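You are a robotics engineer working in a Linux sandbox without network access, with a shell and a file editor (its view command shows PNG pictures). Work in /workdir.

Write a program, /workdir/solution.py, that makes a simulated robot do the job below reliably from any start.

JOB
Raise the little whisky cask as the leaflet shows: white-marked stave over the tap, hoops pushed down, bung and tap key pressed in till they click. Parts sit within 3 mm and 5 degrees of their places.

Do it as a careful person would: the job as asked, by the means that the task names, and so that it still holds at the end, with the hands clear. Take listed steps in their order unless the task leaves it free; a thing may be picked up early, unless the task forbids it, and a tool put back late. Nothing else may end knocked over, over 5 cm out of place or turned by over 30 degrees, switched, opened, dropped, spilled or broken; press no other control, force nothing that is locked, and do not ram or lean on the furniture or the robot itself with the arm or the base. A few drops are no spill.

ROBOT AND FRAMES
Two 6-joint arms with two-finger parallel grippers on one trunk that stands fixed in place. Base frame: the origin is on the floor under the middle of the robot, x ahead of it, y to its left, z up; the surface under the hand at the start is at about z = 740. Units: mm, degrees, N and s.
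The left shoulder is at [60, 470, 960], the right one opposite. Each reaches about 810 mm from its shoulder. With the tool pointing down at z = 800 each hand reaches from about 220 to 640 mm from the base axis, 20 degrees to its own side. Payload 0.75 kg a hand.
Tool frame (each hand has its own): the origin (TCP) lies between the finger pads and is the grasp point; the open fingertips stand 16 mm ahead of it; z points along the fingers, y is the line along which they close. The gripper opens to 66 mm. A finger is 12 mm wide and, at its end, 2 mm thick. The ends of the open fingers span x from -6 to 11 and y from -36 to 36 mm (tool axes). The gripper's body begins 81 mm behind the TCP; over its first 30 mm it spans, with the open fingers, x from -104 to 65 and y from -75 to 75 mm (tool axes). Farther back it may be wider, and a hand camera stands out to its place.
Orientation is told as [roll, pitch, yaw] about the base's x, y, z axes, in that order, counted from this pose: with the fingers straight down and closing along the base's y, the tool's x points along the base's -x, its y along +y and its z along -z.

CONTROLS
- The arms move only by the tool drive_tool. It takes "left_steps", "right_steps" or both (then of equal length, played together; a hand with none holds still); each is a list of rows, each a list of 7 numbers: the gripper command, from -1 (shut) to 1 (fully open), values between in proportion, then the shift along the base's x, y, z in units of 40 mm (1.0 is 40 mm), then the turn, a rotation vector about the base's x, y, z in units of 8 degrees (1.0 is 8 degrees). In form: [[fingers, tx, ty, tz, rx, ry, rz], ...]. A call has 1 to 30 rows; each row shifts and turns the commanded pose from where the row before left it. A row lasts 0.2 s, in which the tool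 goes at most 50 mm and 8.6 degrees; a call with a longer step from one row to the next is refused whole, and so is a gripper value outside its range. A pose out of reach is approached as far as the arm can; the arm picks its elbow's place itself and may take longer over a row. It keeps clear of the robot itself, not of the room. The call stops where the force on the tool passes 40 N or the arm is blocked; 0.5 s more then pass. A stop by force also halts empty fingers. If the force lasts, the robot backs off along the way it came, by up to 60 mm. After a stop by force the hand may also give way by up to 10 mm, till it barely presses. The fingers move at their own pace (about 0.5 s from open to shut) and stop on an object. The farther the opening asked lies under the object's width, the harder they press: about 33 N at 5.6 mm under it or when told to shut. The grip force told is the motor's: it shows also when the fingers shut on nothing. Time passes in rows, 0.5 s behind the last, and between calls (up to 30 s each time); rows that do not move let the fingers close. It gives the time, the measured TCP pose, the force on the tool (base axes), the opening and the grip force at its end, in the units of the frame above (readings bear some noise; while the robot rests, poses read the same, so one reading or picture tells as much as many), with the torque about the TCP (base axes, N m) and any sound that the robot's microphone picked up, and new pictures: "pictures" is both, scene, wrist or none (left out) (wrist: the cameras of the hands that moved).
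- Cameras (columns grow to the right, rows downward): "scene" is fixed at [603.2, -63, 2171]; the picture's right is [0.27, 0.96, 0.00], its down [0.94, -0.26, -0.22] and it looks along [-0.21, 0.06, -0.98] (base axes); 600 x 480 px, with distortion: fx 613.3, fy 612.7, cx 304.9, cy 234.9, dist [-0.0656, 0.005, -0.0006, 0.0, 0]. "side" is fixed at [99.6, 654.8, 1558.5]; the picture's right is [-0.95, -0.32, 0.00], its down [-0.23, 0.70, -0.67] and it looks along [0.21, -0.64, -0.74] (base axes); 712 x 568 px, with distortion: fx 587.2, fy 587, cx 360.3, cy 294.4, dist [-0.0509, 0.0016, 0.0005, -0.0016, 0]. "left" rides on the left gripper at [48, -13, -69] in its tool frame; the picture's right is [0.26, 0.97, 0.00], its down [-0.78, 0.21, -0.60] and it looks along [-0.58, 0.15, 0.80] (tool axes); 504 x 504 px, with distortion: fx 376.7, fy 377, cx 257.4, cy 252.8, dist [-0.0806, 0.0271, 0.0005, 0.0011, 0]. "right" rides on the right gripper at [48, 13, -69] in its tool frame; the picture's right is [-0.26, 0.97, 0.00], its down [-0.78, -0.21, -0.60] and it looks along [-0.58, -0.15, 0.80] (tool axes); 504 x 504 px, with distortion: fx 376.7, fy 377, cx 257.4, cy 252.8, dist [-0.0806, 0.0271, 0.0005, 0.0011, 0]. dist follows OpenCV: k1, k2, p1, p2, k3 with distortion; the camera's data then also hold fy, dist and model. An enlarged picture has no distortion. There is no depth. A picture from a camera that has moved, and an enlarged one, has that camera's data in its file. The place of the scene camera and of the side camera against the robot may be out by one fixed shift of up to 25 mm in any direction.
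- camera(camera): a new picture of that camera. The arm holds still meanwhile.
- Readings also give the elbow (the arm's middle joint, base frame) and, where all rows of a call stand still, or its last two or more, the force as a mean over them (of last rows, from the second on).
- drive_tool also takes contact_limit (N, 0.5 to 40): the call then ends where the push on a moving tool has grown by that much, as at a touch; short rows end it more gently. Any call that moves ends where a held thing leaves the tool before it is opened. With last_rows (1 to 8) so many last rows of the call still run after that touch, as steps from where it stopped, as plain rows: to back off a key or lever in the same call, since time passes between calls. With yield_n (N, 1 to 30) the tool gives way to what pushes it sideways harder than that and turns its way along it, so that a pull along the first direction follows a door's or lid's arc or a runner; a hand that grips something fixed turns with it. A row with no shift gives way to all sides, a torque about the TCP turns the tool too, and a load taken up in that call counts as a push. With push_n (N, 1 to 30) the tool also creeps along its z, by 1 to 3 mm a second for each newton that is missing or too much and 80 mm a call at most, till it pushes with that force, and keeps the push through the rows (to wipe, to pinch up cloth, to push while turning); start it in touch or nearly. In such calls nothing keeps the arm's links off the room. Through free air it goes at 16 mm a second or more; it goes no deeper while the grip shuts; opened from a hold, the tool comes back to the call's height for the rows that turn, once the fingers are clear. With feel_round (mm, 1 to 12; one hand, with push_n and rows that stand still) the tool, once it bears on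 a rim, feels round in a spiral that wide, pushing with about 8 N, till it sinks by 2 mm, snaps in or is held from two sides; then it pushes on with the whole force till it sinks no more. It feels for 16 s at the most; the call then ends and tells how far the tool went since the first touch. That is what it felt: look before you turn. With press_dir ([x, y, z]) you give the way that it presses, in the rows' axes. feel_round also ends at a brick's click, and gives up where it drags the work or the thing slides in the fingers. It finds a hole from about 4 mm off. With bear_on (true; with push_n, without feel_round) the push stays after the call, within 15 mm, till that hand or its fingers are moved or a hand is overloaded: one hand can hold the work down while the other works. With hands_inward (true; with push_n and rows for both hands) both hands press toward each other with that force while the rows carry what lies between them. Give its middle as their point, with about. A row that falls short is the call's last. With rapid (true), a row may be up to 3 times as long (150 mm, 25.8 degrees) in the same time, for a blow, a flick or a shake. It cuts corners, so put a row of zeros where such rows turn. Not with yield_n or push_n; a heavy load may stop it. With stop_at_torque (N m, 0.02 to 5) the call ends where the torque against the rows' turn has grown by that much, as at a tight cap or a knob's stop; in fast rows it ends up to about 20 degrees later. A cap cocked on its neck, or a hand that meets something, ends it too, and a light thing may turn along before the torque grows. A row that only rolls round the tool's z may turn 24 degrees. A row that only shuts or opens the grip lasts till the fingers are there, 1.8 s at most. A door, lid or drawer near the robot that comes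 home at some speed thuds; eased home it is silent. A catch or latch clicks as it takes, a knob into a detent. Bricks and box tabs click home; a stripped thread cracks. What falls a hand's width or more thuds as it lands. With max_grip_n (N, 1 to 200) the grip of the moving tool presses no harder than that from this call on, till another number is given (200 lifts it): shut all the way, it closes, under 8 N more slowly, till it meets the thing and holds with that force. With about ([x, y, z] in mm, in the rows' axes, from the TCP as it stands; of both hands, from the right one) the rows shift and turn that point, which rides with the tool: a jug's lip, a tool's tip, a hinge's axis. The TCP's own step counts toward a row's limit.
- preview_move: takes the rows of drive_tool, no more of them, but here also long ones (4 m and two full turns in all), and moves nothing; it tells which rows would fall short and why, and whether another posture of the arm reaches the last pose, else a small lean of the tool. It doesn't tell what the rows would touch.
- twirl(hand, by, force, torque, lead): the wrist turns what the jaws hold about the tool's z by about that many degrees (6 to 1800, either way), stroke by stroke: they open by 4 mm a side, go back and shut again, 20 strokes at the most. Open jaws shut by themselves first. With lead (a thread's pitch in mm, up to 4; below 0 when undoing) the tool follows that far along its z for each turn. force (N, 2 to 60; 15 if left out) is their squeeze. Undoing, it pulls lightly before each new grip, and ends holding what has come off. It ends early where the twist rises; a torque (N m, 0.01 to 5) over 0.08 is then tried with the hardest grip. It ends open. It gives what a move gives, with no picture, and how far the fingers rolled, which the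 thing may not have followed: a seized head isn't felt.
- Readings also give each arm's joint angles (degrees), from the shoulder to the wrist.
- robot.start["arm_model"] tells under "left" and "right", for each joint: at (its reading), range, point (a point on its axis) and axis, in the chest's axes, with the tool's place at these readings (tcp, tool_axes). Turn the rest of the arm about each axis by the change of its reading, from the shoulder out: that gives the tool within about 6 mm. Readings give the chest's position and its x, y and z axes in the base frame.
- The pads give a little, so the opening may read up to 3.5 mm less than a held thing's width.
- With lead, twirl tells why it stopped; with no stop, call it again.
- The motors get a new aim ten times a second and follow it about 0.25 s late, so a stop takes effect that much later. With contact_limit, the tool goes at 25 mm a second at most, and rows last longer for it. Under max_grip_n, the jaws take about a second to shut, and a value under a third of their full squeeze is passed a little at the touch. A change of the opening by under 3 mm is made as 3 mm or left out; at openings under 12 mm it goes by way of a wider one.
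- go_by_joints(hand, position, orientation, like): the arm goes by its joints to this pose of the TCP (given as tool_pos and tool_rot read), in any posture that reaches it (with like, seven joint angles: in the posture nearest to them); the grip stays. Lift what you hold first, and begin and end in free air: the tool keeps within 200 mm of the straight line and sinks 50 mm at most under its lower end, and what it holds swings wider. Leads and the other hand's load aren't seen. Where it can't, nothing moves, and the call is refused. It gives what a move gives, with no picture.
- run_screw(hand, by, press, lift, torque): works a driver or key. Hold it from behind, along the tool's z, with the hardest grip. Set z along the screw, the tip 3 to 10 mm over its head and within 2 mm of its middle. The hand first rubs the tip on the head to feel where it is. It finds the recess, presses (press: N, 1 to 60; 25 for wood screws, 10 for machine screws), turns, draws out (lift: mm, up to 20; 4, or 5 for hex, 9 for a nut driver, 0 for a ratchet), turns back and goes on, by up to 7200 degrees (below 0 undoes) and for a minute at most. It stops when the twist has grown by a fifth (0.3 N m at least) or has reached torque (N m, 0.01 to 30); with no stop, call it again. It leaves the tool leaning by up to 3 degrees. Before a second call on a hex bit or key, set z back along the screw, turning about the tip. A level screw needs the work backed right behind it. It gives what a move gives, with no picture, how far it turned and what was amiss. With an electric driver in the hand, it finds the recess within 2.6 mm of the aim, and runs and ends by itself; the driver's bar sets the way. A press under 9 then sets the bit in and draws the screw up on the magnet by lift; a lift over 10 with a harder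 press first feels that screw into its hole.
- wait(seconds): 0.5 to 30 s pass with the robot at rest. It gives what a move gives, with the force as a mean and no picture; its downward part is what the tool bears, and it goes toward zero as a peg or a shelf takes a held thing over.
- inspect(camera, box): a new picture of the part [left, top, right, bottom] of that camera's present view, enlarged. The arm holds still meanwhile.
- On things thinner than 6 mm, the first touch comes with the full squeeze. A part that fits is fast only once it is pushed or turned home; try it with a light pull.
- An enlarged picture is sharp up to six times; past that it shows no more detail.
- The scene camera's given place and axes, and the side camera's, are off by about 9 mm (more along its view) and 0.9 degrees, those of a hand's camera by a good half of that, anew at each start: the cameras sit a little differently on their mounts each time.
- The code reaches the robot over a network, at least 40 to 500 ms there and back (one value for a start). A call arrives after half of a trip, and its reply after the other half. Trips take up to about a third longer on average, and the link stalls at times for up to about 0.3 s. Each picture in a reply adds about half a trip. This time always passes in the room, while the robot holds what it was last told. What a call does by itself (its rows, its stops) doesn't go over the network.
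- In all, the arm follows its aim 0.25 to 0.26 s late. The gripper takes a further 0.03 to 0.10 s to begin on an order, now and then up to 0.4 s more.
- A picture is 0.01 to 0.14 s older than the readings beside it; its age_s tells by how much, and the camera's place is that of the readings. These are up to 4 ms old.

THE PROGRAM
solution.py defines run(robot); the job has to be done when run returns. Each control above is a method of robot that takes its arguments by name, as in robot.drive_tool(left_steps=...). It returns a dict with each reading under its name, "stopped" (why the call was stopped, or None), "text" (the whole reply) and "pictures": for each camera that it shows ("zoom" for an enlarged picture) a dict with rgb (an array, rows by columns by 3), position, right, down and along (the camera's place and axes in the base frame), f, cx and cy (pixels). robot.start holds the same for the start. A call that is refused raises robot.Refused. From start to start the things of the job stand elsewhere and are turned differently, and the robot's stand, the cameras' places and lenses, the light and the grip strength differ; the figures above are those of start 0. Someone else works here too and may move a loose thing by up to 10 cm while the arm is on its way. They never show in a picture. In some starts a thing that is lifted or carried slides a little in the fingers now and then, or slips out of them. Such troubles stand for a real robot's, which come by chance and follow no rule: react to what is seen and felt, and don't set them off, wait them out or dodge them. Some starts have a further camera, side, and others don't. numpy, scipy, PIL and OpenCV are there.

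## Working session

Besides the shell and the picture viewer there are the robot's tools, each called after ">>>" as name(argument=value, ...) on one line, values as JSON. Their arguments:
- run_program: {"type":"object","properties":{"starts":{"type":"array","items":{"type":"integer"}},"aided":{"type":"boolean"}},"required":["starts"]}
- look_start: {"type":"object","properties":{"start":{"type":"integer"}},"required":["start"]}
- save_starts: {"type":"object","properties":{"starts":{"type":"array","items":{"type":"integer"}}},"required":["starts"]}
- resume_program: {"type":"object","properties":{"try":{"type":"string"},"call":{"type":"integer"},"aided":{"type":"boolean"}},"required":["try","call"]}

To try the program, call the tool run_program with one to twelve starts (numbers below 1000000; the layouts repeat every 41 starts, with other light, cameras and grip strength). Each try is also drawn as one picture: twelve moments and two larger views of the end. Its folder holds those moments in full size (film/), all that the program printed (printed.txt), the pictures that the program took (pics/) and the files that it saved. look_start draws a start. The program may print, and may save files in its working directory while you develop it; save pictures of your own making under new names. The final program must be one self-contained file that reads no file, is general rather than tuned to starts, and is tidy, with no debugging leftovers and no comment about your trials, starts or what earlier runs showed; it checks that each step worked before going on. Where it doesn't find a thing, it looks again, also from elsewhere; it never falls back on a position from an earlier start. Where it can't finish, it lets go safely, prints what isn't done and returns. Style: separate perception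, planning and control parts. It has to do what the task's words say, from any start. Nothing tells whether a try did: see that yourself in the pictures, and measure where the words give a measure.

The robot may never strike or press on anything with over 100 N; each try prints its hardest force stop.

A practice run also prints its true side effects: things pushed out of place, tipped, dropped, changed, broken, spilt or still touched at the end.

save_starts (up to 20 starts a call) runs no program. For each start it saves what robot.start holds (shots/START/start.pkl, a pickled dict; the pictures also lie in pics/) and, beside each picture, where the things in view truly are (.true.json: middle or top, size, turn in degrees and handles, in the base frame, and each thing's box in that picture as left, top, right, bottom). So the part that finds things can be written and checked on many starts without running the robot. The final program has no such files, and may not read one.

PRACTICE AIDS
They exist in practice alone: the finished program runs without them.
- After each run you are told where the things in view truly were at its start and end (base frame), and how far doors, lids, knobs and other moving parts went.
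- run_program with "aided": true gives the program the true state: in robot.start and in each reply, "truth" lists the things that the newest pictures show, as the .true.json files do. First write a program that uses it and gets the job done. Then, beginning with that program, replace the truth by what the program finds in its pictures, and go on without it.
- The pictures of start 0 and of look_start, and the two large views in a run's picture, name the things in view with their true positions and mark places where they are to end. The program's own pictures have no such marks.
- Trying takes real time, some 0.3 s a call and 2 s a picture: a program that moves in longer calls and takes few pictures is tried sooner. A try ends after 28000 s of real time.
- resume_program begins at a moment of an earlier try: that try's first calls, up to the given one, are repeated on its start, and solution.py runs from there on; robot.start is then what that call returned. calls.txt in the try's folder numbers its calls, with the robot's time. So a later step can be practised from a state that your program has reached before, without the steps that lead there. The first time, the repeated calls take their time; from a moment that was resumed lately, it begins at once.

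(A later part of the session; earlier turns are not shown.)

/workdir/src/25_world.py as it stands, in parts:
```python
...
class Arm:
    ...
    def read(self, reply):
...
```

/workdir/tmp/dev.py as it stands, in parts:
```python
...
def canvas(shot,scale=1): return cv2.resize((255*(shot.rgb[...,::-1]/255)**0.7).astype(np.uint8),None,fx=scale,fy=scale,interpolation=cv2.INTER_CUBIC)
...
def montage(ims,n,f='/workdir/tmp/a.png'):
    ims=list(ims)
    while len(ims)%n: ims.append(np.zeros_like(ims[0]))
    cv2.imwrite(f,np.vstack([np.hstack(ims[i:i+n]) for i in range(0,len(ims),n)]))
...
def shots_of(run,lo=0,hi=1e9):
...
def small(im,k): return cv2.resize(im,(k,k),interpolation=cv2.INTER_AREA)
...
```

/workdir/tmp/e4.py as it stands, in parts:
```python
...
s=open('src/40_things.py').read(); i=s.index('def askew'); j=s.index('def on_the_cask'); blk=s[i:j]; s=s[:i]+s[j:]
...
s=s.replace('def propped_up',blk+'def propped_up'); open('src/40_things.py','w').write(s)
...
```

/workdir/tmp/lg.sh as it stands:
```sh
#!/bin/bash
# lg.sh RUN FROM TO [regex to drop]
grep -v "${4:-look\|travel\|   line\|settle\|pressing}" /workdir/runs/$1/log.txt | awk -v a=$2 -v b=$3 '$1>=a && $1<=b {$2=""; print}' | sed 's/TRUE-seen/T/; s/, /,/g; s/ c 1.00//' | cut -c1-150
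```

```bash
cd /workdir && tmp/lg.sh 023_start17 340 450 "look" | head -120
```

```text
340  travel right err [0.5,-1.2,-0.7] q [90,42,69,-73,76,-64]
341  in_fingers 2 sup 0.85 n 89 [0.4,-0.3,0.3,-0.1,-0.2,0.3] T [-0.3,-0.5,0.1] tilt 3
342  line left err [-0.8,0.1,-0.3] F [4.0,-6.8,0.4] w 7.8
342  settle err [-0.8,0.1,-0.3,0.1,0.0,0.0]
343  line left err [-0.7,1.0,-0.4] F [-2.9,4.8,-1.4] w 7.8
344  settle err [0.2,-0.5,-0.7,-0.1,0.1,0.1]
345  line left err [0.9,1.6,0.1] F [-3.0,6.0,-0.4] w 7.8
346  line left err [0.2,-0.3,1.0] F [1.6,-3.2,10.4] w 7.8
347  line left err [0.0,0.2,1.1] F [-3.1,5.9,0.1] w 7.8
347  lowered True [-0.0,-0.5,-0.1,-0.3,-0.0,0.3]
349  line left err [-0.8,0.4,-0.7] F [0.0,-0.2,-3.5] w 19.7
351  at_rest stave1>8 1 sup 0.89 n 28 home[-0.7,0.1,-0.0,-0.0,0.0,-0.3] T [-0.3,0.4,-0.3] tilt 5
351  at_rest stave9>10 1 sup 0.80 n 15 home[-0.3,-0.0,0.0,0.1,-0.0,0.3] T [-0.5,-0.3,-0.3] tilt 5
351  at_rest stave11>9 1 sup 0.95 n 19 home[0.3,-0.1,0.0,0.0,-0.0,-0.0] T [0.3,-0.6,-0.4] tilt 5
352  CHECKPOINT before closing the ring
353  travel left err [0.1,-0.7,0.2] q [-49,21,61,-6,86,132]
355  travel right err [0.6,-0.3,0.3] q [80,24,74,-45,73,-47]
356  at_rest stave0>0 2 sup 0.95 n 41 home[-0.5,-0.1,-0.0,0.1,0.0,-0.5] T [0.5,0.4,-0.3] tilt 5
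356  at_rest stave1>8 2 sup 0.91 n 47 home[-0.9,0.0,-0.1,-0.0,-0.0,0.2] T [-0.4,0.4,-0.2] tilt 5
356  at_rest stave2>1 2 sup 0.73 n 49 home[-0.1,-0.1,0.1,0.2,0.0,0.1] T [0.3,-0.3,-0.4] tilt 5
356  at_rest stave3>7 2 sup 0.97 n 29 home[0.8,0.0,-0.2,-0.1,0.0,0.3] T [0.5,-0.4,-0.1] tilt 5
356  at_rest stave4>3 2 sup 0.79 n 48 home[0.2,-0.0,-0.1,-0.0,-0.0,0.3] T [-0.2,0.3,-0.3] tilt 5
356  at_rest stave5>11 2 sup 0.82 n 33 home[0.8,-0.1,0.0,-0.0,0.0,0.2] T [0.4,0.8,-0.3] tilt 5
356  at_rest stave6>4 2 sup 0.90 n 41 home[0.5,0.0,-0.0,-0.1,0.0,-1.0] T [-0.1,-0.5,-0.3] tilt 5
356  at_rest stave7>6 2 sup 0.79 n 34 home[0.4,-0.0,0.0,0.1,0.0,-0.3] T [0.5,-0.5,-0.3] tilt 5
356  at_rest stave8>2 2 sup 0.94 n 49 home[-0.6,-0.1,-0.1,0.1,-0.0,0.3] T [1.3,-0.2,-0.2] tilt 5
356  at_rest stave9>10 2 sup 0.97 n 36 home[1.7,-0.0,-0.0,-0.0,0.0,0.0] T [1.1,0.8,-0.3] tilt 5
356  at_rest stave10>5 2 sup 0.89 n 36 home[1.3,-0.0,-0.1,0.1,0.0,-0.2] T [0.2,-0.5,-0.3] tilt 5
356  at_rest stave11>9 2 sup 0.92 n 64 home[0.7,-0.1,-0.1,-0.0,-0.0,0.6] T [0.7,-0.6,-0.3] tilt 5
357  CHECKPOINT before fitting the large hoop
358  travel left err [-0.6,0.4,-0.3] q [0,-40,110,0,85,0]
358  TAKE right large hoop grip 13 slant 11 [-83.9,-189.1,0.1] yaw 36 tilt 0
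359  travel right err [0.2,0.5,-0.4] q [50,26,104,13,44,-85]
360  at_rest large hoop 1 sup 0.89 n 57 c 0.54 [-83.7,-188.5,0.1] yaw 36 tilt 0 T [-0.3,0.4,-0.1] tilt 0
362  line right err [-0.1,-0.9,0.1] F [-2.8,-3.2,1.6] w 14.2
362  settle err [-0.1,-0.9,0.1,-0.0,0.3,-0.1]
363  line right err [1.5,0.8,0.5] F [0.3,1.1,2.3] w 14.2
364  settle err [0.3,-0.7,-0.4,0.2,-0.0,-0.2]
365  shut 0.0
365  MISHAP the large hoop is not in the fingers
367  line right err [0.2,0.7,1.2] F [0.2,1.5,-2.9] w 13.9
369  travel right err [0.1,-1.3,-0.9] q [51,21,100,5,70,-58]
371  travel right err [0.3,0.0,-0.3] q [57,25,93,6,73,72]
372  at_rest large hoop 2 sup 0.10 n 356 c -0.00 BAD [-78.3,-185.2,0.1] yaw 36 tilt 0 T [-54.7,73.1,-0.1] tilt 0
373  travel right err [-0.1,-1.3,0.3] q [47,33,83,14,78,141]
375  travel right err [0.1,0.6,0.2] q [54,-1,135,14,30,14]
376  at_rest large hoop 2 sup 0.09 n 361 c -0.00 BAD [-86.6,-194.1,0.1] yaw 36 tilt 0 T [-46.4,82.0,-0.1] tilt 0
377  travel right err [1.0,0.3,-1.4] q [53,4,102,26,39,-13]
379  travel left err [-0.4,-0.1,0.4] q [-25,7,104,-62,64,-112]
380  at_rest large hoop 2 sup 0.39 n 264 BAD home[-0.7,1.2,88.2,-8.5,-9.1,0.7] T [-134.7,-114.4,-183.7] tilt 0
381  travel left err [-0.7,-0.3,-0.1] q [-36,-7,113,-50,52,-17]
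383  travel right err [-0.4,0.1,-0.6] q [39,22,76,41,67,-132]
384  at_rest large hoop 2 sup 0.39 n 220 BAD home[1.4,-0.3,77.6,21.1,11.3,-1.4] T [-131.0,-108.8,-172.7] tilt 0
384  SEARCH ['large hoop']
385  travel right err [0.9,0.3,-0.4] q [37,22,85,11,79,-141]
387  travel right err [-0.5,0.4,0.8] q [55,20,103,15,57,-108]
388  FOUND large hoop [-133.1,-112.2,-0.0] yaw -39 tilt 0 T [0.1,0.1,0.0] tilt 0
389  travel right err [0.4,-0.2,0.9] q [0,-40,110,0,85,0]
389  TAKE left large hoop grip 13 slant 11 [-133.1,-112.2,-0.0] yaw 96 tilt 0
391  travel left err [2.6,-0.1,0.3] q [-70,44,69,-7,73,105]
392  at_rest large hoop 1 sup 0.82 n 50 c 0.53 [-133.4,-112.0,0.0] yaw 96 tilt 0 T [0.4,-0.1,-0.0] tilt 0
394  line left err [0.2,-0.2,0.5] F [1.1,-0.7,2.1] w 14.5
394  settle err [0.2,-0.2,0.5,0.2,-0.1,-0.0]
395  line left err [0.0,1.0,0.4] F [0.3,-1.1,1.7] w 14.5
397  settle err [0.0,-0.3,-0.7,-0.1,-0.2,0.1]
398  shut 0.9
399  line left err [-0.6,2.9,-10.7] F [0.2,-2.5,-10.5] w 0.9
400  travel left err [0.2,0.8,1.4] q [-51,33,57,1,100,143]
402  travel right err [-0.7,-0.5,0.8] q [90,25,82,-63,71,118]
403  in_fingers 2 sup 0.30 n 191 BAD [-0.3,-0.2,0.5,-2.8,0.2,-0.2] T [-1.1,0.3,0.7] tilt 37
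404  travel right err [-0.1,1.5,0.5] q [74,5,96,-31,47,33]
405  in_fingers 3 sup 0.30 n 367 BAD [0.0,-0.5,-1.8,-3.7,-1.6,-0.2] T [-1.3,0.3,2.8] tilt 37
405  MISHAP the large hoop does not show in the fingers
406  travel right err [-0.4,-0.6,0.7] q [-1,-40,110,0,85,-1]
407  TEXT heard: thud
407  travel left err [2.8,1.1,-2.7] q [-70,45,71,-6,71,105]
408  line left err [2.4,1.2,-2.8] F [2.3,-3.7,-3.6] w 0.9
413  settle err [2.1,1.3,-2.4,0.4,-0.0,0.4]
414  line left err [-0.3,-3.2,11.3] F [0.9,1.4,10.1] w 0.9
415  line left err [-1.5,-5.6,11.6] F [-0.9,4.3,10.2] w 0.9
415  lowered False [-2.0,-6.2,11.4,-1.6,-0.2,-0.5]
417  line left err [-2.7,-0.8,2.3] F [0.0,-0.2,-2.8] w 13.9
419  travel left err [-3.6,-2.1,1.6] q [-77,34,74,11,64,82]
422  travel left err [-1.6,-0.5,1.6] q [-81,45,55,12,73,-157]
423  at_rest large hoop 2 sup 0.39 n 259 c -0.06 BAD [-131.9,-118.1,-0.0] yaw 96 tilt 0 T [-1.1,-3.0,9.0] tilt 8
424  travel right err [-0.1,-1.2,0.6] q [33,29,114,66,66,46]
426  travel left err [-1.4,0.3,2.4] q [-67,37,46,-18,93,-74]
427  at_rest large hoop 2 sup 0.42 n 260 c 0.02 BAD [-131.1,-118.1,-0.1] yaw 96 tilt 0 T [-1.9,-3.0,9.1] tilt 8
428  travel left err [-0.7,-0.6,1.8] q [0,-40,110,0,85,0]
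429  travel right err [1.3,0.2,-1.9] q [37,15,95,65,60,22]
431  travel left err [-0.7,-0.8,2.5] q [-34,-4,109,-37,52,122]
432  at_rest large hoop 2 sup 0.42 n 269 BAD home[-6.6,-1.9,86.9,3.5,-35.3,-1.6] T [-132.5,-110.2,-172.3] tilt 8
433  travel right err [-0.2,-0.4,-0.6] q [37,29,66,50,74,150]
435  travel left err [-0.8,0.8,-0.1] q [-52,-10,110,-17,44,-41]
436  at_rest large hoop 2 sup 0.40 n 266 BAD home[0.9,-1.0,86.8,5.8,16.2,-0.3] T [-135.3,-123.4,-173.2] tilt 8
436  SEARCH ['large hoop']
437  travel right err [1.8,-0.5,-0.3] q [43,27,77,21,84,107]
439  travel right err [-0.7,-0.8,1.2] q [56,22,97,24,65,70]
440  FOUND large hoop [-132.8,-120.8,9.1] yaw -0 tilt 8 T [0.6,0.2,-0.0] tilt 8
441  travel right err [1.0,-0.5,-0.6] q [0,-40,110,0,85,0]
441  TAKE left large hoop grip 8 slant 14 [-132.8,-120.8,9.1] yaw 15 tilt 8
442  travel left err [-0.6,0.3,-0.5] q [-74,48,64,16,60,-5]
443  at_rest large hoop 1 sup 0.97 n 60 c 0.32 [-132.5,-120.5,9.1] yaw 15 tilt 8 T [0.3,-0.1,0.0] tilt 8
445  line left err [0.2,-1.0,0.5] F [-2.7,7.1,1.4] w 14.5
445  settle err [0.2,-1.0,0.5,-0.4,0.1,0.0]
446  TEXT left hand out of reach,approached as far as the arm can: row 4 (row 4: the arm would meet the robot's body; short by 5.0 mm and 0.0 degrees)
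446  MISHAP left hand out of reach,approached as far as the arm can
449  line left err [0.7,-0.3,1.1] F [2.6,-7.3,-3.6] w 14.5
```

```bash
cd /workdir && cat src/65_hands.py
```

```text
# ======================================================================================
# Control: what one hand can do
# ======================================================================================

PARKED = np.array([0, -40, 110, 0, 85, 0.0])
FIRST_LOOKS = [(0, 0), (-20, -130), (0, 140), (120, 40), (-70, 30), (80, -220), (60, 250), (0, -60), (0, 70)]


class Hand:
    """An arm with its servo and its camera.  Every look at the bench also refines its calibration."""

    def __init__(self, robot, world, arm):
        self.world, self.arm, self.partner, self.width_held = world, arm, None, 0.0
        self.servo, self.calibration, self.first_looks = Servo(robot, world, arm), Calibration(arm), collections.deque(FIRST_LOOKS)
        self.calibration.see_fingers(Shot(robot.start["pictures"][arm.hand]))

    def shoot(self):
        arm = self.arm
        self.servo.call("camera", camera=arm.hand)
        shot = Shot(self.servo.reply["pictures"][arm.hand])
        shot.pose, shot.blockers = arm.tool @ arm.mount, self.partner.arm.solids()
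        cover_fingers(shot, arm.tool, arm.width)
        return shot

    def sight(self, shot):
        """Tie a shot to the bench by the things whose places are sure; False if too little shows."""
        sure = [(thing.looks, thing.pose) for thing in self.world.things if thing.sure]
        others = [solid for thing in self.world.things if not thing.sure for solid in thing.solids()]
        doubt = float(np.clip(self.calibration.doubt(self.arm.q)[0], 1.0, 12))
        told = shot.pose
        fit = locate_camera(shot, FIXTURES + sure, others, [doubt] * 3 + [doubt / 3] * 3, 50 if doubt > 2.5 else 8)
        if fit.support < (0.68 if doubt > 2.5 else 0.5) or (fit.support - 0.25) * np.sqrt(fit.count) < 3:
            shot.pose = told
            return False
        self.calibration.see_bench(shot.pose, fit.information)
        return True

    def look(self):
        shot = self.shoot()
        self.sight(shot)
        return shot

    def room(self, shy=True):
        arm = self.arm
        load = arm.grip.local(arm.held.shape.skin) if arm.held else ()
        solids = self.world.solids([arm.held]) + [LOOSE_LAYER]
        return Room(arm, solids, arm.width, load, self.partner.arm if shy else None)

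    def move(self, q, speed=170):
        """To a posture through free air; the other hand makes way if it has to."""
        if not np.isfinite(q).all():
            raise Mishap("a pose is out of reach")
        path = find_path(self.room(shy=False), self.arm.q, q)
        if path is None:
            raise Mishap("there is no free way")
        corners = [self.arm.q] + path
        passed = np.vstack([between(a, b, 25) for a, b in zip(corners, path)])
        if (self.room().at(passed, 25) < self.room(shy=False).at(passed, 25)).any():
            if not self.partner.arm.held and min(travel(self.partner.arm.q, PARKED), travel(q, PARKED)) > 60:
                self.partner.move(PARKED)
            path = find_path(self.room(), self.arm.q, q)
            if path is None:
                raise Mishap("the other arm is in the way")
        self.servo.go(path, speed)

    def park(self):
        with contextlib.suppress(Mishap):
            self.move(PARKED)

    def reach(self, tool):
        self.move(self.arm.joints_for(tool))

    def find_the_bench(self, stand):
        """Look about from high over the table's near edge till the cask's stand shows."""
        arm = self.arm
        for x, y in list(self.first_looks):
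            self.first_looks.rotate(-1)
            self.calibration.begin_anew(stand)
            postures = view_postures(arm, (x, y, 130), (350, 390, 430), (45, 55, 65, 75))
            tools = arm.chain.tool(postures)
            faults = np.maximum(TABLE + 380 - tools.t[:, 2], 0) + np.maximum(tools.t[:, 0] - 340, 0)
            costs = travel(postures, arm.q) + 50 * faults + 2000 * tools.R[:, 2, 2] + 3 * np.linalg.norm(arm.stand(tools.t) - (x, y, 130), axis=1)
            self.move(postures[costs.argmin()])
            shot = self.shoot()
            if len(self.calibration.mounts) < 3:
                self.calibration.see_fingers(Shot(self.servo.reply["pictures"][arm.hand]))
            shot.pose, shot.blockers = arm.tool @ arm.mount, []
            bench = find_bench(shot, self.world.staves)
            if bench is not None:
                arm.stand, shot.pose = bench.inverse() @ arm.stand, bench.inverse() @ shot.pose
                if self.sight(shot):
                    return
        raise Mishap("the cask's stand was not found")

    def calibrate(self):
        """Look at the bench from the postures that the calibration knows least about; the shots taken."""
        arm, dice, shots, misses = self.arm, np.random.default_rng(1), [], 0
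        for _ in range(14):
            postures = view_postures(arm, (10, 40, 120), (270, 340), (45, 60, 75))
            postures = postures[(arm.tool_at(postures).R[:, 2, 2] < -0.6) & (np.abs(postures[:, 3]) < 70)]
            postures = dice.permutation(postures)[:500]
            postures = postures[self.room(shy=False).at(postures) > 30]
            doubts = self.calibration.doubt(postures)
            if doubts.max(initial=0) < 1.3:
                break
            ways = travel(postures, arm.q)
            self.move(postures[np.argmax(np.minimum(doubts, 6) * (ways > 200) / (1200 + ways))])
            shot = self.shoot()
            if self.sight(shot):
                shots.append(shot)
            elif (misses := misses + 1) == 3:
                raise Mishap("the views of the cask's stand do not agree")
        return shots

    def take(self, thing, grip):
        """Grip a thing where it rests, after a last look at it."""
        arm, servo = self.arm, self.servo
        servo.open_to(66)
        self.reach(standoff(thing.pose @ grip.pose))
        sighting = at_rest([self.look()], thing, self.world.solids([thing]))
        if sighting.support > (0.6 if thing.on_table else 0.7) and sighting.count > 12:
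            thing.pose = sighting.pose
        elif thing.on_table and sighting.count > 12 and sighting.support < 0.5:
            raise Mishap(f"the {thing.name} is no longer where it was")
        tool = thing.pose @ grip.pose
        servo.open_to(grip.opening)
        if thing.on_table:
            servo.line(tool.shifted(18 * EZ), 60)
            servo.settle(tool.shifted(18 * EZ), 1.2, [PAD], (1, 1, 0.2))
        servo.line(tool, 40)
        if length(arm.tool(PAD) - tool(PAD)) > 7:
            raise Mishap(f"the fingers do not get round the {thing.name}")
        servo.settle(tool, 1.0, [PAD, *grip.pose.local(thing.shape.marks[:1])], (1, 1, 0.9))
        servo.shut()
        thing.sure, self.width_held = False, grip.width
        arm.held, arm.grip = thing, seated(thing.pose.inverse() @ arm.tool, grip.pose)
        self.feel()

    def feel(self):
        """Make sure by the opening that the thing is between the fingers."""
        arm = self.arm
        if arm.width < 0.2 or abs(arm.width - self.width_held + 1.5) > 3.5:
            name, arm.held = arm.held.name, None
            raise Mishap(f"the {name} is not in the fingers")

    def carry(self, pose, speed):
        self.servo.line(pose @ self.arm.grip, speed)
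        self.feel()

    def lift(self, station):
        for pose in station.above[::-1]:
            self.carry(pose, 50)

    def lower(self, station):
        """Bring the held thing down a station's way; False if something holds it up."""
        arm, thing = self.arm, self.arm.held
        marks = arm.grip.local(thing.shape.marks)
        for pose in station.above:
            self.carry(pose, 30)
            self.servo.settle(pose @ arm.grip, 0.9 if pose is station.above[-1] else 2, marks, (1, 1, 0.4))
        for pose in station.down:
            self.carry(pose.shifted(-1.2 * EZ), 30)
            if thing.pose.t[2] - pose.t[2] > 1.5:
                self.carry(pose.shifted(-2 * EZ), 30)
            if thing.pose.t[2] - pose.t[2] > 3.5:
                return False
        return True

    def wedge_hoop(self, opening):
        """Take a tight hoop anew by its very rim, and press it on till the inner finger nears the staves' tops."""
        arm, servo, higher = self.arm, self.servo, self.arm.tool.shifted(4 * EZ)
        arm.held = None
        servo.open_to(opening)
        servo.line(higher, 20)
        servo.settle(higher, 0.8, [PAD])
        servo.shut()
        servo.press(-14 * EZ, FINGERTIP, arm.tool(FINGERTIP)[2] - CASK_TOP - 0.5)

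    def press_home(self, home, force):
        """Turn the held thing the right way round in its hole and press it down."""
        thing = self.arm.held
        upright = Pose(home.R, (*home.t[:2], thing.pose.t[2]))
        if thing.shape is KEY and angle_between(home.R[:, 0], thing.pose.R[:, 0]) > 1.5:
            self.carry(upright, 20)
        self.servo.press(-force * EZ, PAD, upright.t[2] - home.t[2] + 5)
        thing.clicked |= self.servo.clicked

    def let_go(self, opening):
        arm, servo = self.arm, self.servo
        arm.held = None
        servo.open_to(max(opening, arm.width))
        self.back_off(standoff(arm.tool))
        servo.open_to(66)

    def back_off(self, tool):
        """In a straight line to this pose, or as near to it as the arm gets."""
        arm, servo = self.arm, self.servo
        if np.isfinite(arm.joints_for(tool)).all():
            servo.line(tool, 60)
        else:
            servo.go([arm.q + servo.toward(tool)], 60)

    @contextlib.contextmanager
    def beside_the_cask(self, push):
        """Bring the shut fingers near the pose of a push, and away again afterwards."""
        waiting = waiting_pose(push, push.tool)
        self.servo.shut()
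        self.reach(waiting)
        try:
            yield
        finally:
            self.back_off(waiting)

    def push_in(self, push):
        with self.beside_the_cask(push):
            for way in (5, -push.depth):
                self.servo.line(push.tool.shifted(way * push.outward), 25)

    def push_down(self, push):
        """Press on a hoop's rim.  Staves that stand over it guide the fingers' edge; else it has to miss their tops."""
        servo, tip = self.servo, push.tool.local(push.point)

        def press(inward):
            servo.press(-26 * EZ - inward * push.outward, tip, self.arm.tool(tip)[2] - push.point[2] + push.depth)

        with self.beside_the_cask(push):
            if push.point[2] < GUIDED_BELOW:
                servo.line(push.tool.shifted(4 * EZ + 3 * push.outward), 30)
                servo.settle(push.tool.shifted(4 * EZ + 3 * push.outward), 1.0, [tip], (0.3, 0.3, 1))
                servo.line(push.tool.shifted(3.5 * EZ - 2.5 * push.outward), 25)
                return press(7)
            above = push.tool.shifted(2.5 * EZ)
            for _ in range(4):
                servo.line(above, 30)
                servo.settle(above, 0.6, [tip], (1, 1, 0.4), tries=7)
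                landing = (self.arm.tool(tip) - push.point) @ push.outward
                press(0)
                stop = self.arm.tool(tip)
                if push.kind == BY_END or abs(stop[2] - CASK_TOP) > 1.8:
                    break
                out = max(landing, (stop - push.point) @ push.outward) + 1.0
                above = push.tool.shifted(out * push.outward + (stop[2] - push.point[2] + 3) * EZ)
```

```bash
cd /workdir && cat src/dev_trace.py | sed -n 1,123p; cat tmp/dev.py; ls runs/023_start17/pics | tail -80 | head -60 | tr '\n' ' '
```

```text
# ---------------- dev only ----------------
import faulthandler, pickle, time, traceback, os, sys, glob
LIMIT = 5400
class Trace:
    def __init__(s, robot):
        s.robot, s.start, s.Refused, s.n, s.t = robot, robot.start, robot.Refused, 0, robot.start['time_s']
        s.f = open('log.pkl', 'wb'); s.txt = open('log.txt', 'w'); s.t0 = time.time(); s.truth = robot.start.get('truth'); s.last = robot.start
    def dump(s, kind, d):
        pickle.dump((kind, s.n, d), s.f); s.f.flush()
    def note(s, *a):
        print(f'{s.n:4d} {s.t:6.1f}', *a, file=s.txt, flush=True)
    def __getattr__(s, name):
        def f(**k):
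            if time.time() - s.t0 > LIMIT - 60: raise SystemExit('dev time limit')
            r = getattr(s.robot, name)(**k); s.n += 1; s.t = r.get('time_s', s.t); s.last = r
            if r.get('pictures'): s.truth = r.get('truth')
            s.dump('call', dict(name=name, args=k, reply={a: b for a, b in r.items() if a not in ('pictures', 'truth', 'text')}))
            if r.get('stopped'): s.note('STOPPED', r['stopped'])
            extra = [l for l in r['text'].split('\n') if not l.startswith(('left_', 'right_', 'time_s', 'chest', 'left joints', 'right joints', 'truth')) and 'pics/' not in l and l.strip() not in ('', 'taken')]
            if extra: s.note('TEXT', ' | '.join(extra)[:300])
            if PRESSING: h = PRESSING[0]; s.note('   pressing', r[h + '_tool_pos'], 'F', r[h + '_ft_force'], 'w', r[h + '_gripper_width'])
            return r
        return f
TR = JOB = None; PRESSING = []
def note(*a):
    if TR: TR.note(*a)
def P_(p): return None if p is None else (p.R.copy(), p.t.copy())
def wrap_(cls, name, before=None, after=None):
    old = getattr(cls, name) if cls else globals()[name]
    @functools.wraps(old)
    def new(self, *a, **k):
        if before: before(self, *a, **k)
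        r = old(self, *a, **k)
        if after: after(self, r, *a, **k)
        return r
    setattr(cls, name, new) if cls else globals().update({name: new})
def r1(v): return np.round(v, 1).tolist()
def nm(t): return t.name + (str(JOB.world.staves.index(t)) + '>' + str(t.home and groove_place(t.home)) if t.shape is STAVE else '')
def sg(s): return f'sup {s.support:.2f} n {s.count} c {s.contrast:.2f}' + ('' if s.good else ' BAD')
def where(t, p):
    if p is None: return None
    if t.home is not None and p.t[2] > 45: return 'home' + str(r1(Pose().step_to(max(alike(t.shape, t.home), key=lambda h: h.R[:, 0] @ p.R[:, 0]).inverse() @ p)))
    return str(r1(p.t)) + f' yaw {azimuth_of(p.R[:, 0]):.0f} tilt {angle_between(p.R[:, 2], EZ):.0f}'
def truth_of(t, p):
    if not TR.truth or p is None or getattr(JOB, 'off', None) is None: return ''
    h = {STAVE: 70, LID: 17}.get(t.shape, 7); c = p(h * EZ)
    ts = [x for x in TR.truth if t.name in x['name']]
    if not ts: return ''
    x = min(ts, key=lambda x: length(x['centre'] - JOB.off - c))
    return f"TRUE-seen {r1(x['centre'] - JOB.off - c)} tilt {x['tilt']}"
def _shot(self, shot, *a, **k):
    shot.n = TR.n; shot.told = shot.pose; shot.pic = self.servo.reply['pictures'][self.arm.hand]
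def _sight(self, ok, shot, *a, **k):
    arm = self.arm
    note('  look', arm.hand, ok, 'miss', r1(length(shot.told((0, 0, 200)) - shot.pose((0, 0, 200)))), 'doubt', r1(self.calibration.doubt(arm.q)[0]))
    jpg = cv2.imencode('.jpg', shot.rgb[..., ::-1], [cv2.IMWRITE_JPEG_QUALITY, 94, cv2.IMWRITE_JPEG_SAMPLING_FACTOR, cv2.IMWRITE_JPEG_SAMPLING_FACTOR_444])[1]
    TR.dump('shot', dict(hand=arm.hand, pic=dict(shot.pic, rgb=None), jpg=jpg, pose=P_(shot.pose), told=P_(shot.told), tool=P_(arm.tool), q=arm.q, width=arm.width, ok=ok,
        blockers=[(b.corners.astype('f4'), b.planes.astype('f4')) for b in shot.blockers], grips=[P_(a.grip) for a in self.world.arms],
        things=[(t.name, P_(t.pose), t.sure) for t in self.world.things], held=[a.held and self.world.things.index(a.held) for a in self.world.arms], truth=TR.truth))
wrap_(Hand, 'shoot', after=_shot); wrap_(Hand, 'sight', after=_sight)
def _line(self, r, tool, *a, **k): note('   line', self.arm.hand, 'err', r1(tool.step_to(self.arm.tool)[:3]), 'F', self.reply[self.arm.hand + '_ft_force'], 'w', self.arm.width)
def _settle(self, r, tool, *a, **k): note('   settle', 'err', r1(tool.step_to(self.arm.tool)))
def _travel(self, r, P, *a, **k): note('   travel', self.arm.hand, 'err', r1(self.arm.tool_at(P).step_to(self.arm.tool)[:3]), 'q', np.round(self.arm.q).astype(int).tolist())
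wrap_(Servo, 'line', after=_line); wrap_(Servo, 'settle', after=_settle); wrap_(Hand, 'move', after=_travel)
wrap_(Servo, 'shut', after=lambda s, r: note('  shut', s.arm.width))
wrap_(Servo, 'press', before=lambda s, f, p, *a: (PRESSING.append(s.arm.hand), note(' PRESS', r1(f), 'at', r1(s.arm.tool(p)), 'r', r1(length(s.arm.tool(p)[:2])), *map(r1, a))),
      after=lambda s, r, f, p, *a: (PRESSING.clear(), note(' pressed to', r1(s.arm.tool(p)), 'r', r1(length(s.arm.tool(p)[:2])), 'click', s.clicked)))
wrap_(Hand, 'take', before=lambda s, t, g: note('TAKE', s.arm.hand, nm(t), 'grip', [x is g for x in grips_for(t.shape)].index(True), 'slant', round(angle_between((t.pose @ g.pose).R[:, 2], -EZ)), where(t, t.pose)))
wrap_(Hand, 'lower', after=lambda s, r, st, *a: note(' lowered', r, r1(st.pose.step_to(s.arm.held.pose))))
for _n in ('push_in', 'push_down'):
    wrap_(Hand, _n, before=lambda s, p, n=_n: note(n.upper(), p.kind, s.arm.hand, 'az', round(azimuth_of(p.outward)), 'slant', round(angle_between(p.tool.R[:, 2], -EZ)), 'r', r1(length(p.point[:2])), 'z', r1(p.point[2]), 'depth', r1(p.depth)))
wrap_(None, 'at_rest', after=lambda shots, s, t, o: note(' at_rest', nm(t), len(shots), sg(s), where(t, s.pose), truth_of(t, s.pose)))
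wrap_(None, 'in_the_fingers', after=lambda shots, s, arm, o: note(' in_fingers', len(shots), sg(s), r1(Pose().step_to(arm.held.pose.inverse() @ s.pose)), truth_of(arm.held, s.pose)))
def _picked(self, r, shot, things):
    for t in things:
        if t.pose is not None: note('FOUND', nm(t), where(t, t.pose), truth_of(t, t.pose))
wrap_(Lookout, 'pick_out', after=_picked)
wrap_(Lookout, 'search_table', before=lambda s, things, *a: note('SEARCH', [nm(t) for t in things]))
wrap_(None, 'find_leaflet', after=lambda s, p: note('LEAFLET', p and r1(p.t)))
wrap_(Mishap, '__init__', before=lambda s, *a: note('MISHAP', *a))
class Pk(pickle.Pickler):
    def persistent_id(s, o):
        if isinstance(o, Trace): return 'TR'
        if isinstance(o, dict) and 'text' in o: return 'None'
        if isinstance(o, type) and globals().get(o.__name__) is o and o.__module__ == Pose.__module__: return o.__name__
        if isinstance(o, Shape):
            for k, v in globals().items():
                if v is o: return k
                if isinstance(v, (list, tuple)) and k.isupper():
                    for i, x in enumerate(v):
                        if x is o: return f'{k}[{i}]'
class Upk(pickle.Unpickler):
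    def persistent_load(s, k): return eval(k)
def ck_name(r): return 'ck_' + '_'.join(f'{x:.0f}' for x in r['left_tool_pos'] + r['right_tool_pos']) + '.pkl'
def checkpoint(job, label):
    with open(ck_name(TR.last), 'wb') as f: Pk(f).dump(job)
    note('CHECKPOINT', label)
def restore(start):
    here = np.array(start['left_tool_pos'] + start['right_tool_pos'])
    best = min(glob.glob('/workdir/runs/*/ck_*_*.pkl'), key=lambda f: (round(length(np.array(os.path.basename(f)[3:-4].split('_'), float) - here) / 4), f))
    note('RESTORED', best)
    return Upk(open(best, 'rb')).load()
class Steps(list):
    def __delitem__(s, k):
        list.__delitem__(s, k)
        if s:
            hand = next(iter(JOB.hands.values())); hand.servo.call('wait', seconds=0.5); checkpoint(JOB, 'before ' + s[0][0])
def dev_work(job): job.work()
if os.path.exists('/workdir/src/dev_extra.py'): exec(open('/workdir/src/dev_extra.py').read())
def run(robot):
    global TR, JOB
    faulthandler.dump_traceback_later(LIMIT, exit=True, file=open('hang.txt', 'w'))
    TR = Trace(robot)
    try:
        if TR.t > 1: JOB = restore(TR.start)
        else:
            JOB = Cooper(TR); JOB.to_do = Steps(JOB.to_do)
            JOB.off = next((np.r_[np.array(t['centre'][:2]) - (11, 135.9), 740] for t in TR.start.get('truth', ()) if 'marked' in t['name']), None)
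        dev_work(JOB)
    except BaseException: note(traceback.format_exc()); print(traceback.format_exc()[-400:])
    print('calls', TR.n, 'sim', TR.t, 'real', round(time.time() - TR.t0))
    faulthandler.cancel_dump_traceback_later()
import os,glob,pickle,json,time,sys
os.environ['OMP_NUM_THREADS']='1'; os.environ['OPENBLAS_NUM_THREADS']='1'
for f in sorted(glob.glob('/workdir/src/[0-9]*.py')): exec(compile(open(f).read(),f,'exec'))
np.set_printoptions(precision=2,suppress=True,linewidth=200)
def start_of(s): return pickle.load(open(f'/workdir/shots/{s%41}/start.pkl','rb'))
def canvas(shot,scale=1): return cv2.resize((255*(shot.rgb[...,::-1]/255)**0.7).astype(np.uint8),None,fx=scale,fy=scale,interpolation=cv2.INTER_CUBIC)
def dots(im,uv,scale=1,col=(0,255,255)):
    for p in uv:
        q=((p+.5)*scale-.5)
        if abs(q).max()<5000: cv2.circle(im,(int(round(q[0]*8)),int(round(q[1]*8))),6,col,-1,cv2.LINE_AA,3)
    return im
def montage(ims,n,f='/workdir/tmp/a.png'):
    ims=list(ims)
    while len(ims)%n: ims.append(np.zeros_like(ims[0]))
    cv2.imwrite(f,np.vstack([np.hstack(ims[i:i+n]) for i in range(0,len(ims),n)]))
MARKED=pickle.load(open('/workdir/tmp/marked.pkl','rb'))
LAYOUTS={}
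for _s,_m in sorted(MARKED.items()): LAYOUTS.setdefault(tuple(_m),_s)
def ideal_world(s):
    w=World(start_of(s))
    for a in w.arms: a.stand=standing(*(MARKED[s%41]-(11,135.9)),TABLE).inverse(); a.mount=a.chain.tool(a.q).inverse()@Shot(start_of(s)['pictures'][a.hand]).pose
    return w
def load(run):
    out=[]
    with open(glob.glob(f'/workdir/runs/{run}')[0]+'/log.pkl','rb') as f:
        try:
            while True: out.append(pickle.load(f))
        except (EOFError,pickle.UnpicklingError): pass
    return out
def shots_of(run,lo=0,hi=1e9):
    res=[]
    for kind,n,d in load(run):
        if kind=='shot' and lo<=n<=hi:
            if 'jpg' in d:
                sh=Shot(dict(d['pic'],rgb=cv2.imdecode(d['jpg'],1)[...,::-1])); sh.pose=Pose(*d['pose']); cover_fingers(sh,Pose(*d['tool']),d['width']); sh.blockers=[Solid(c,p.astype(float)) for c,p in d['blockers']]
            else: sh=Shot(d['pic']); sh.pose=Pose(*d['pose']); sh.free=np.unpackbits(d['free'])[:504*504].reshape(504,504)
            sh.d=d; sh.n=n; res.append(sh)
    return res
def topview(shots,z=5,box=(-230,280,-400,400),res=1.0):
    xs=np.arange(box[1],box[0],-res); ys=np.arange(box[3],box[2],-res); P=grid(xs,ys,[z]); best=np.zeros(len(P)); out=np.zeros((len(P),3),np.uint8)
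    for sh in shots:
        ok=sh.shows(P); sol=FIXTURE_SOLIDS+[STAVE.solids[0].placed(Pose(*p)) for n,p,_ in sh.d['things'] if n=='stave' and p]
        ok[ok]=unhidden(P[ok],sh.pose.t,[s for s in sol]); d=P-sh.pose.t; w=ok*(-d[:,2])/np.linalg.norm(d,axis=1)**3; take=w>best
        uv=np.round(sh.project(P[take])).astype(int); out[take]=canvas(sh)[uv[:,1],uv[:,0]]; best[take]=w[take]
    return out.reshape(len(xs),len(ys),3)
def zooms_of(run):
    res=collections.defaultdict(list)
    for kind,n,d in load(run):
        if kind=='zoom': sh=Shot(d['pic']); sh.pose=Pose(*d['pose']); sh.d=d; res[d['name']].append(sh)
    return res
def small(im,k): return cv2.resize(im,(k,k),interpolation=cv2.INTER_AREA)
def pfit(shots,model,p0,reaches=(14,10,7,5,4,3,3),sd=3,slack=.4,show=True):
    """model(p,eye)->visible edges (bench frame); each view may shift a bit"""
    p=np.r_[p0,np.zeros(3*len(shots))].astype(float); n=len(p0); prior=np.r_[np.broadcast_to(1/np.array(sd,float),n),np.full(3*len(shots),3/slack)]; q0=p.copy()
    for reach in reaches:
        rows=[];rhs=[]
        for i,sh in enumerate(shots):
            def f(p): e,_=model(p[:n],sh); e=e.copy(); e[:,:3]+=p[n+3*i:n+3*i+3]; return e
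            e=f(p); vis=model(p[:n],sh)[1]&sh.shows(e[:,:3]); px,nr=sh.edge_normals(e); off,found=sh.find_edges(px,nr,reach,1.0); ok=vis&found
            J=np.stack([((sh.project(f(p+.01*d)[:,:3])-px)*nr).sum(1)*100 if k<n or 0<=k-n-3*i<3 else np.zeros(len(e)) for k,d in enumerate(np.eye(len(p)))],1)
            rows.append(J[ok]); rhs.append(off[ok])
        J=np.vstack(rows); b=np.concatenate(rhs); d=np.zeros(len(p))
        for sc in (reach,reach/2,reach/3,reach/4):
            w=1/(1+((b-J@d)/sc)**2)**2; d=np.linalg.solve(J.T@(J*w[:,None])+np.diag(prior**2),J.T@(w*b)-prior**2*(p-q0))
        p+=d
    ims=[]
    for i,sh in enumerate(shots):
        e,vis=model(p[:n],sh); ims.append(dots(canvas(sh),sh.project(e[vis,:3]+p[n+3*i:n+3*i+3])))
    if show: print(p[:n].round(2),'support',(np.abs(b-J@d)<1.5).mean().round(2),'shifts',np.linalg.norm(p[n:].reshape(-1,3),axis=1).round(1))
    return p[:n],ims
def lathe_model(rings,solids,x,y,sh,sides=()):
    eye=sh.pose.t-(x,y,0); e=np.vstack([circle(r,z,48) for r,z in rings]+[flanks(r,a,b,eye,6) for r,a,b in sides]); vis=unhidden(e[:,:3],eye,solids); e[:,:2]+=(x,y); return e,vis
782_left.json 782_left.png 785_right.json 785_right.png 793_right.json 793_right.png 795_left.json 795_left.png 797_right.json 797_right.png 799_right.json 799_right.png 801_right.json 801_right.png 803_left.json 803_left.png 805_right.json 805_right.png 807_left.json 807_left.png 809_right.json 809_right.png 811_left.json 811_left.png 813_left.json 813_left.png 815_right.json 815_right.png 817_left.json 817_left.png 819_right.json 819_right.png 822_left.json 822_left.png 824_left.json 824_left.png 826_right.json 826_right.png 828_left.json 828_left.png 830_right.json 830_right.png 832_right.json 832_right.png 834_left.json 834_left.png 837_right.json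 837_right.png 839_left.json 839_left.png 841_right.json 841_right.png 843_left.json 843_left.png 846_right.json 846_right.png 848_left.json 848_left.png 850_right.json 850_right.png 
```

```bash
cd /workdir && cat > tmp/d1.py <<'E'
exec(open('/workdir/tmp/dev.py').read())
run,lo,hi=sys.argv[1],int(sys.argv[2]),int(sys.argv[3])
S=shots_of(run,lo,hi); print([s.n for s in S])
k=int(sys.argv[4]) if len(sys.argv)>4 else 420
montage([small(canvas(s),k) for s in S][:12],min(len(S),3 if len(S)<=6 else 4))
E
timeout 100 python3 tmp/d1.py 023_start17 386 421
```

```text
[386, 388, 392, 401, 403, 405, 420]
```

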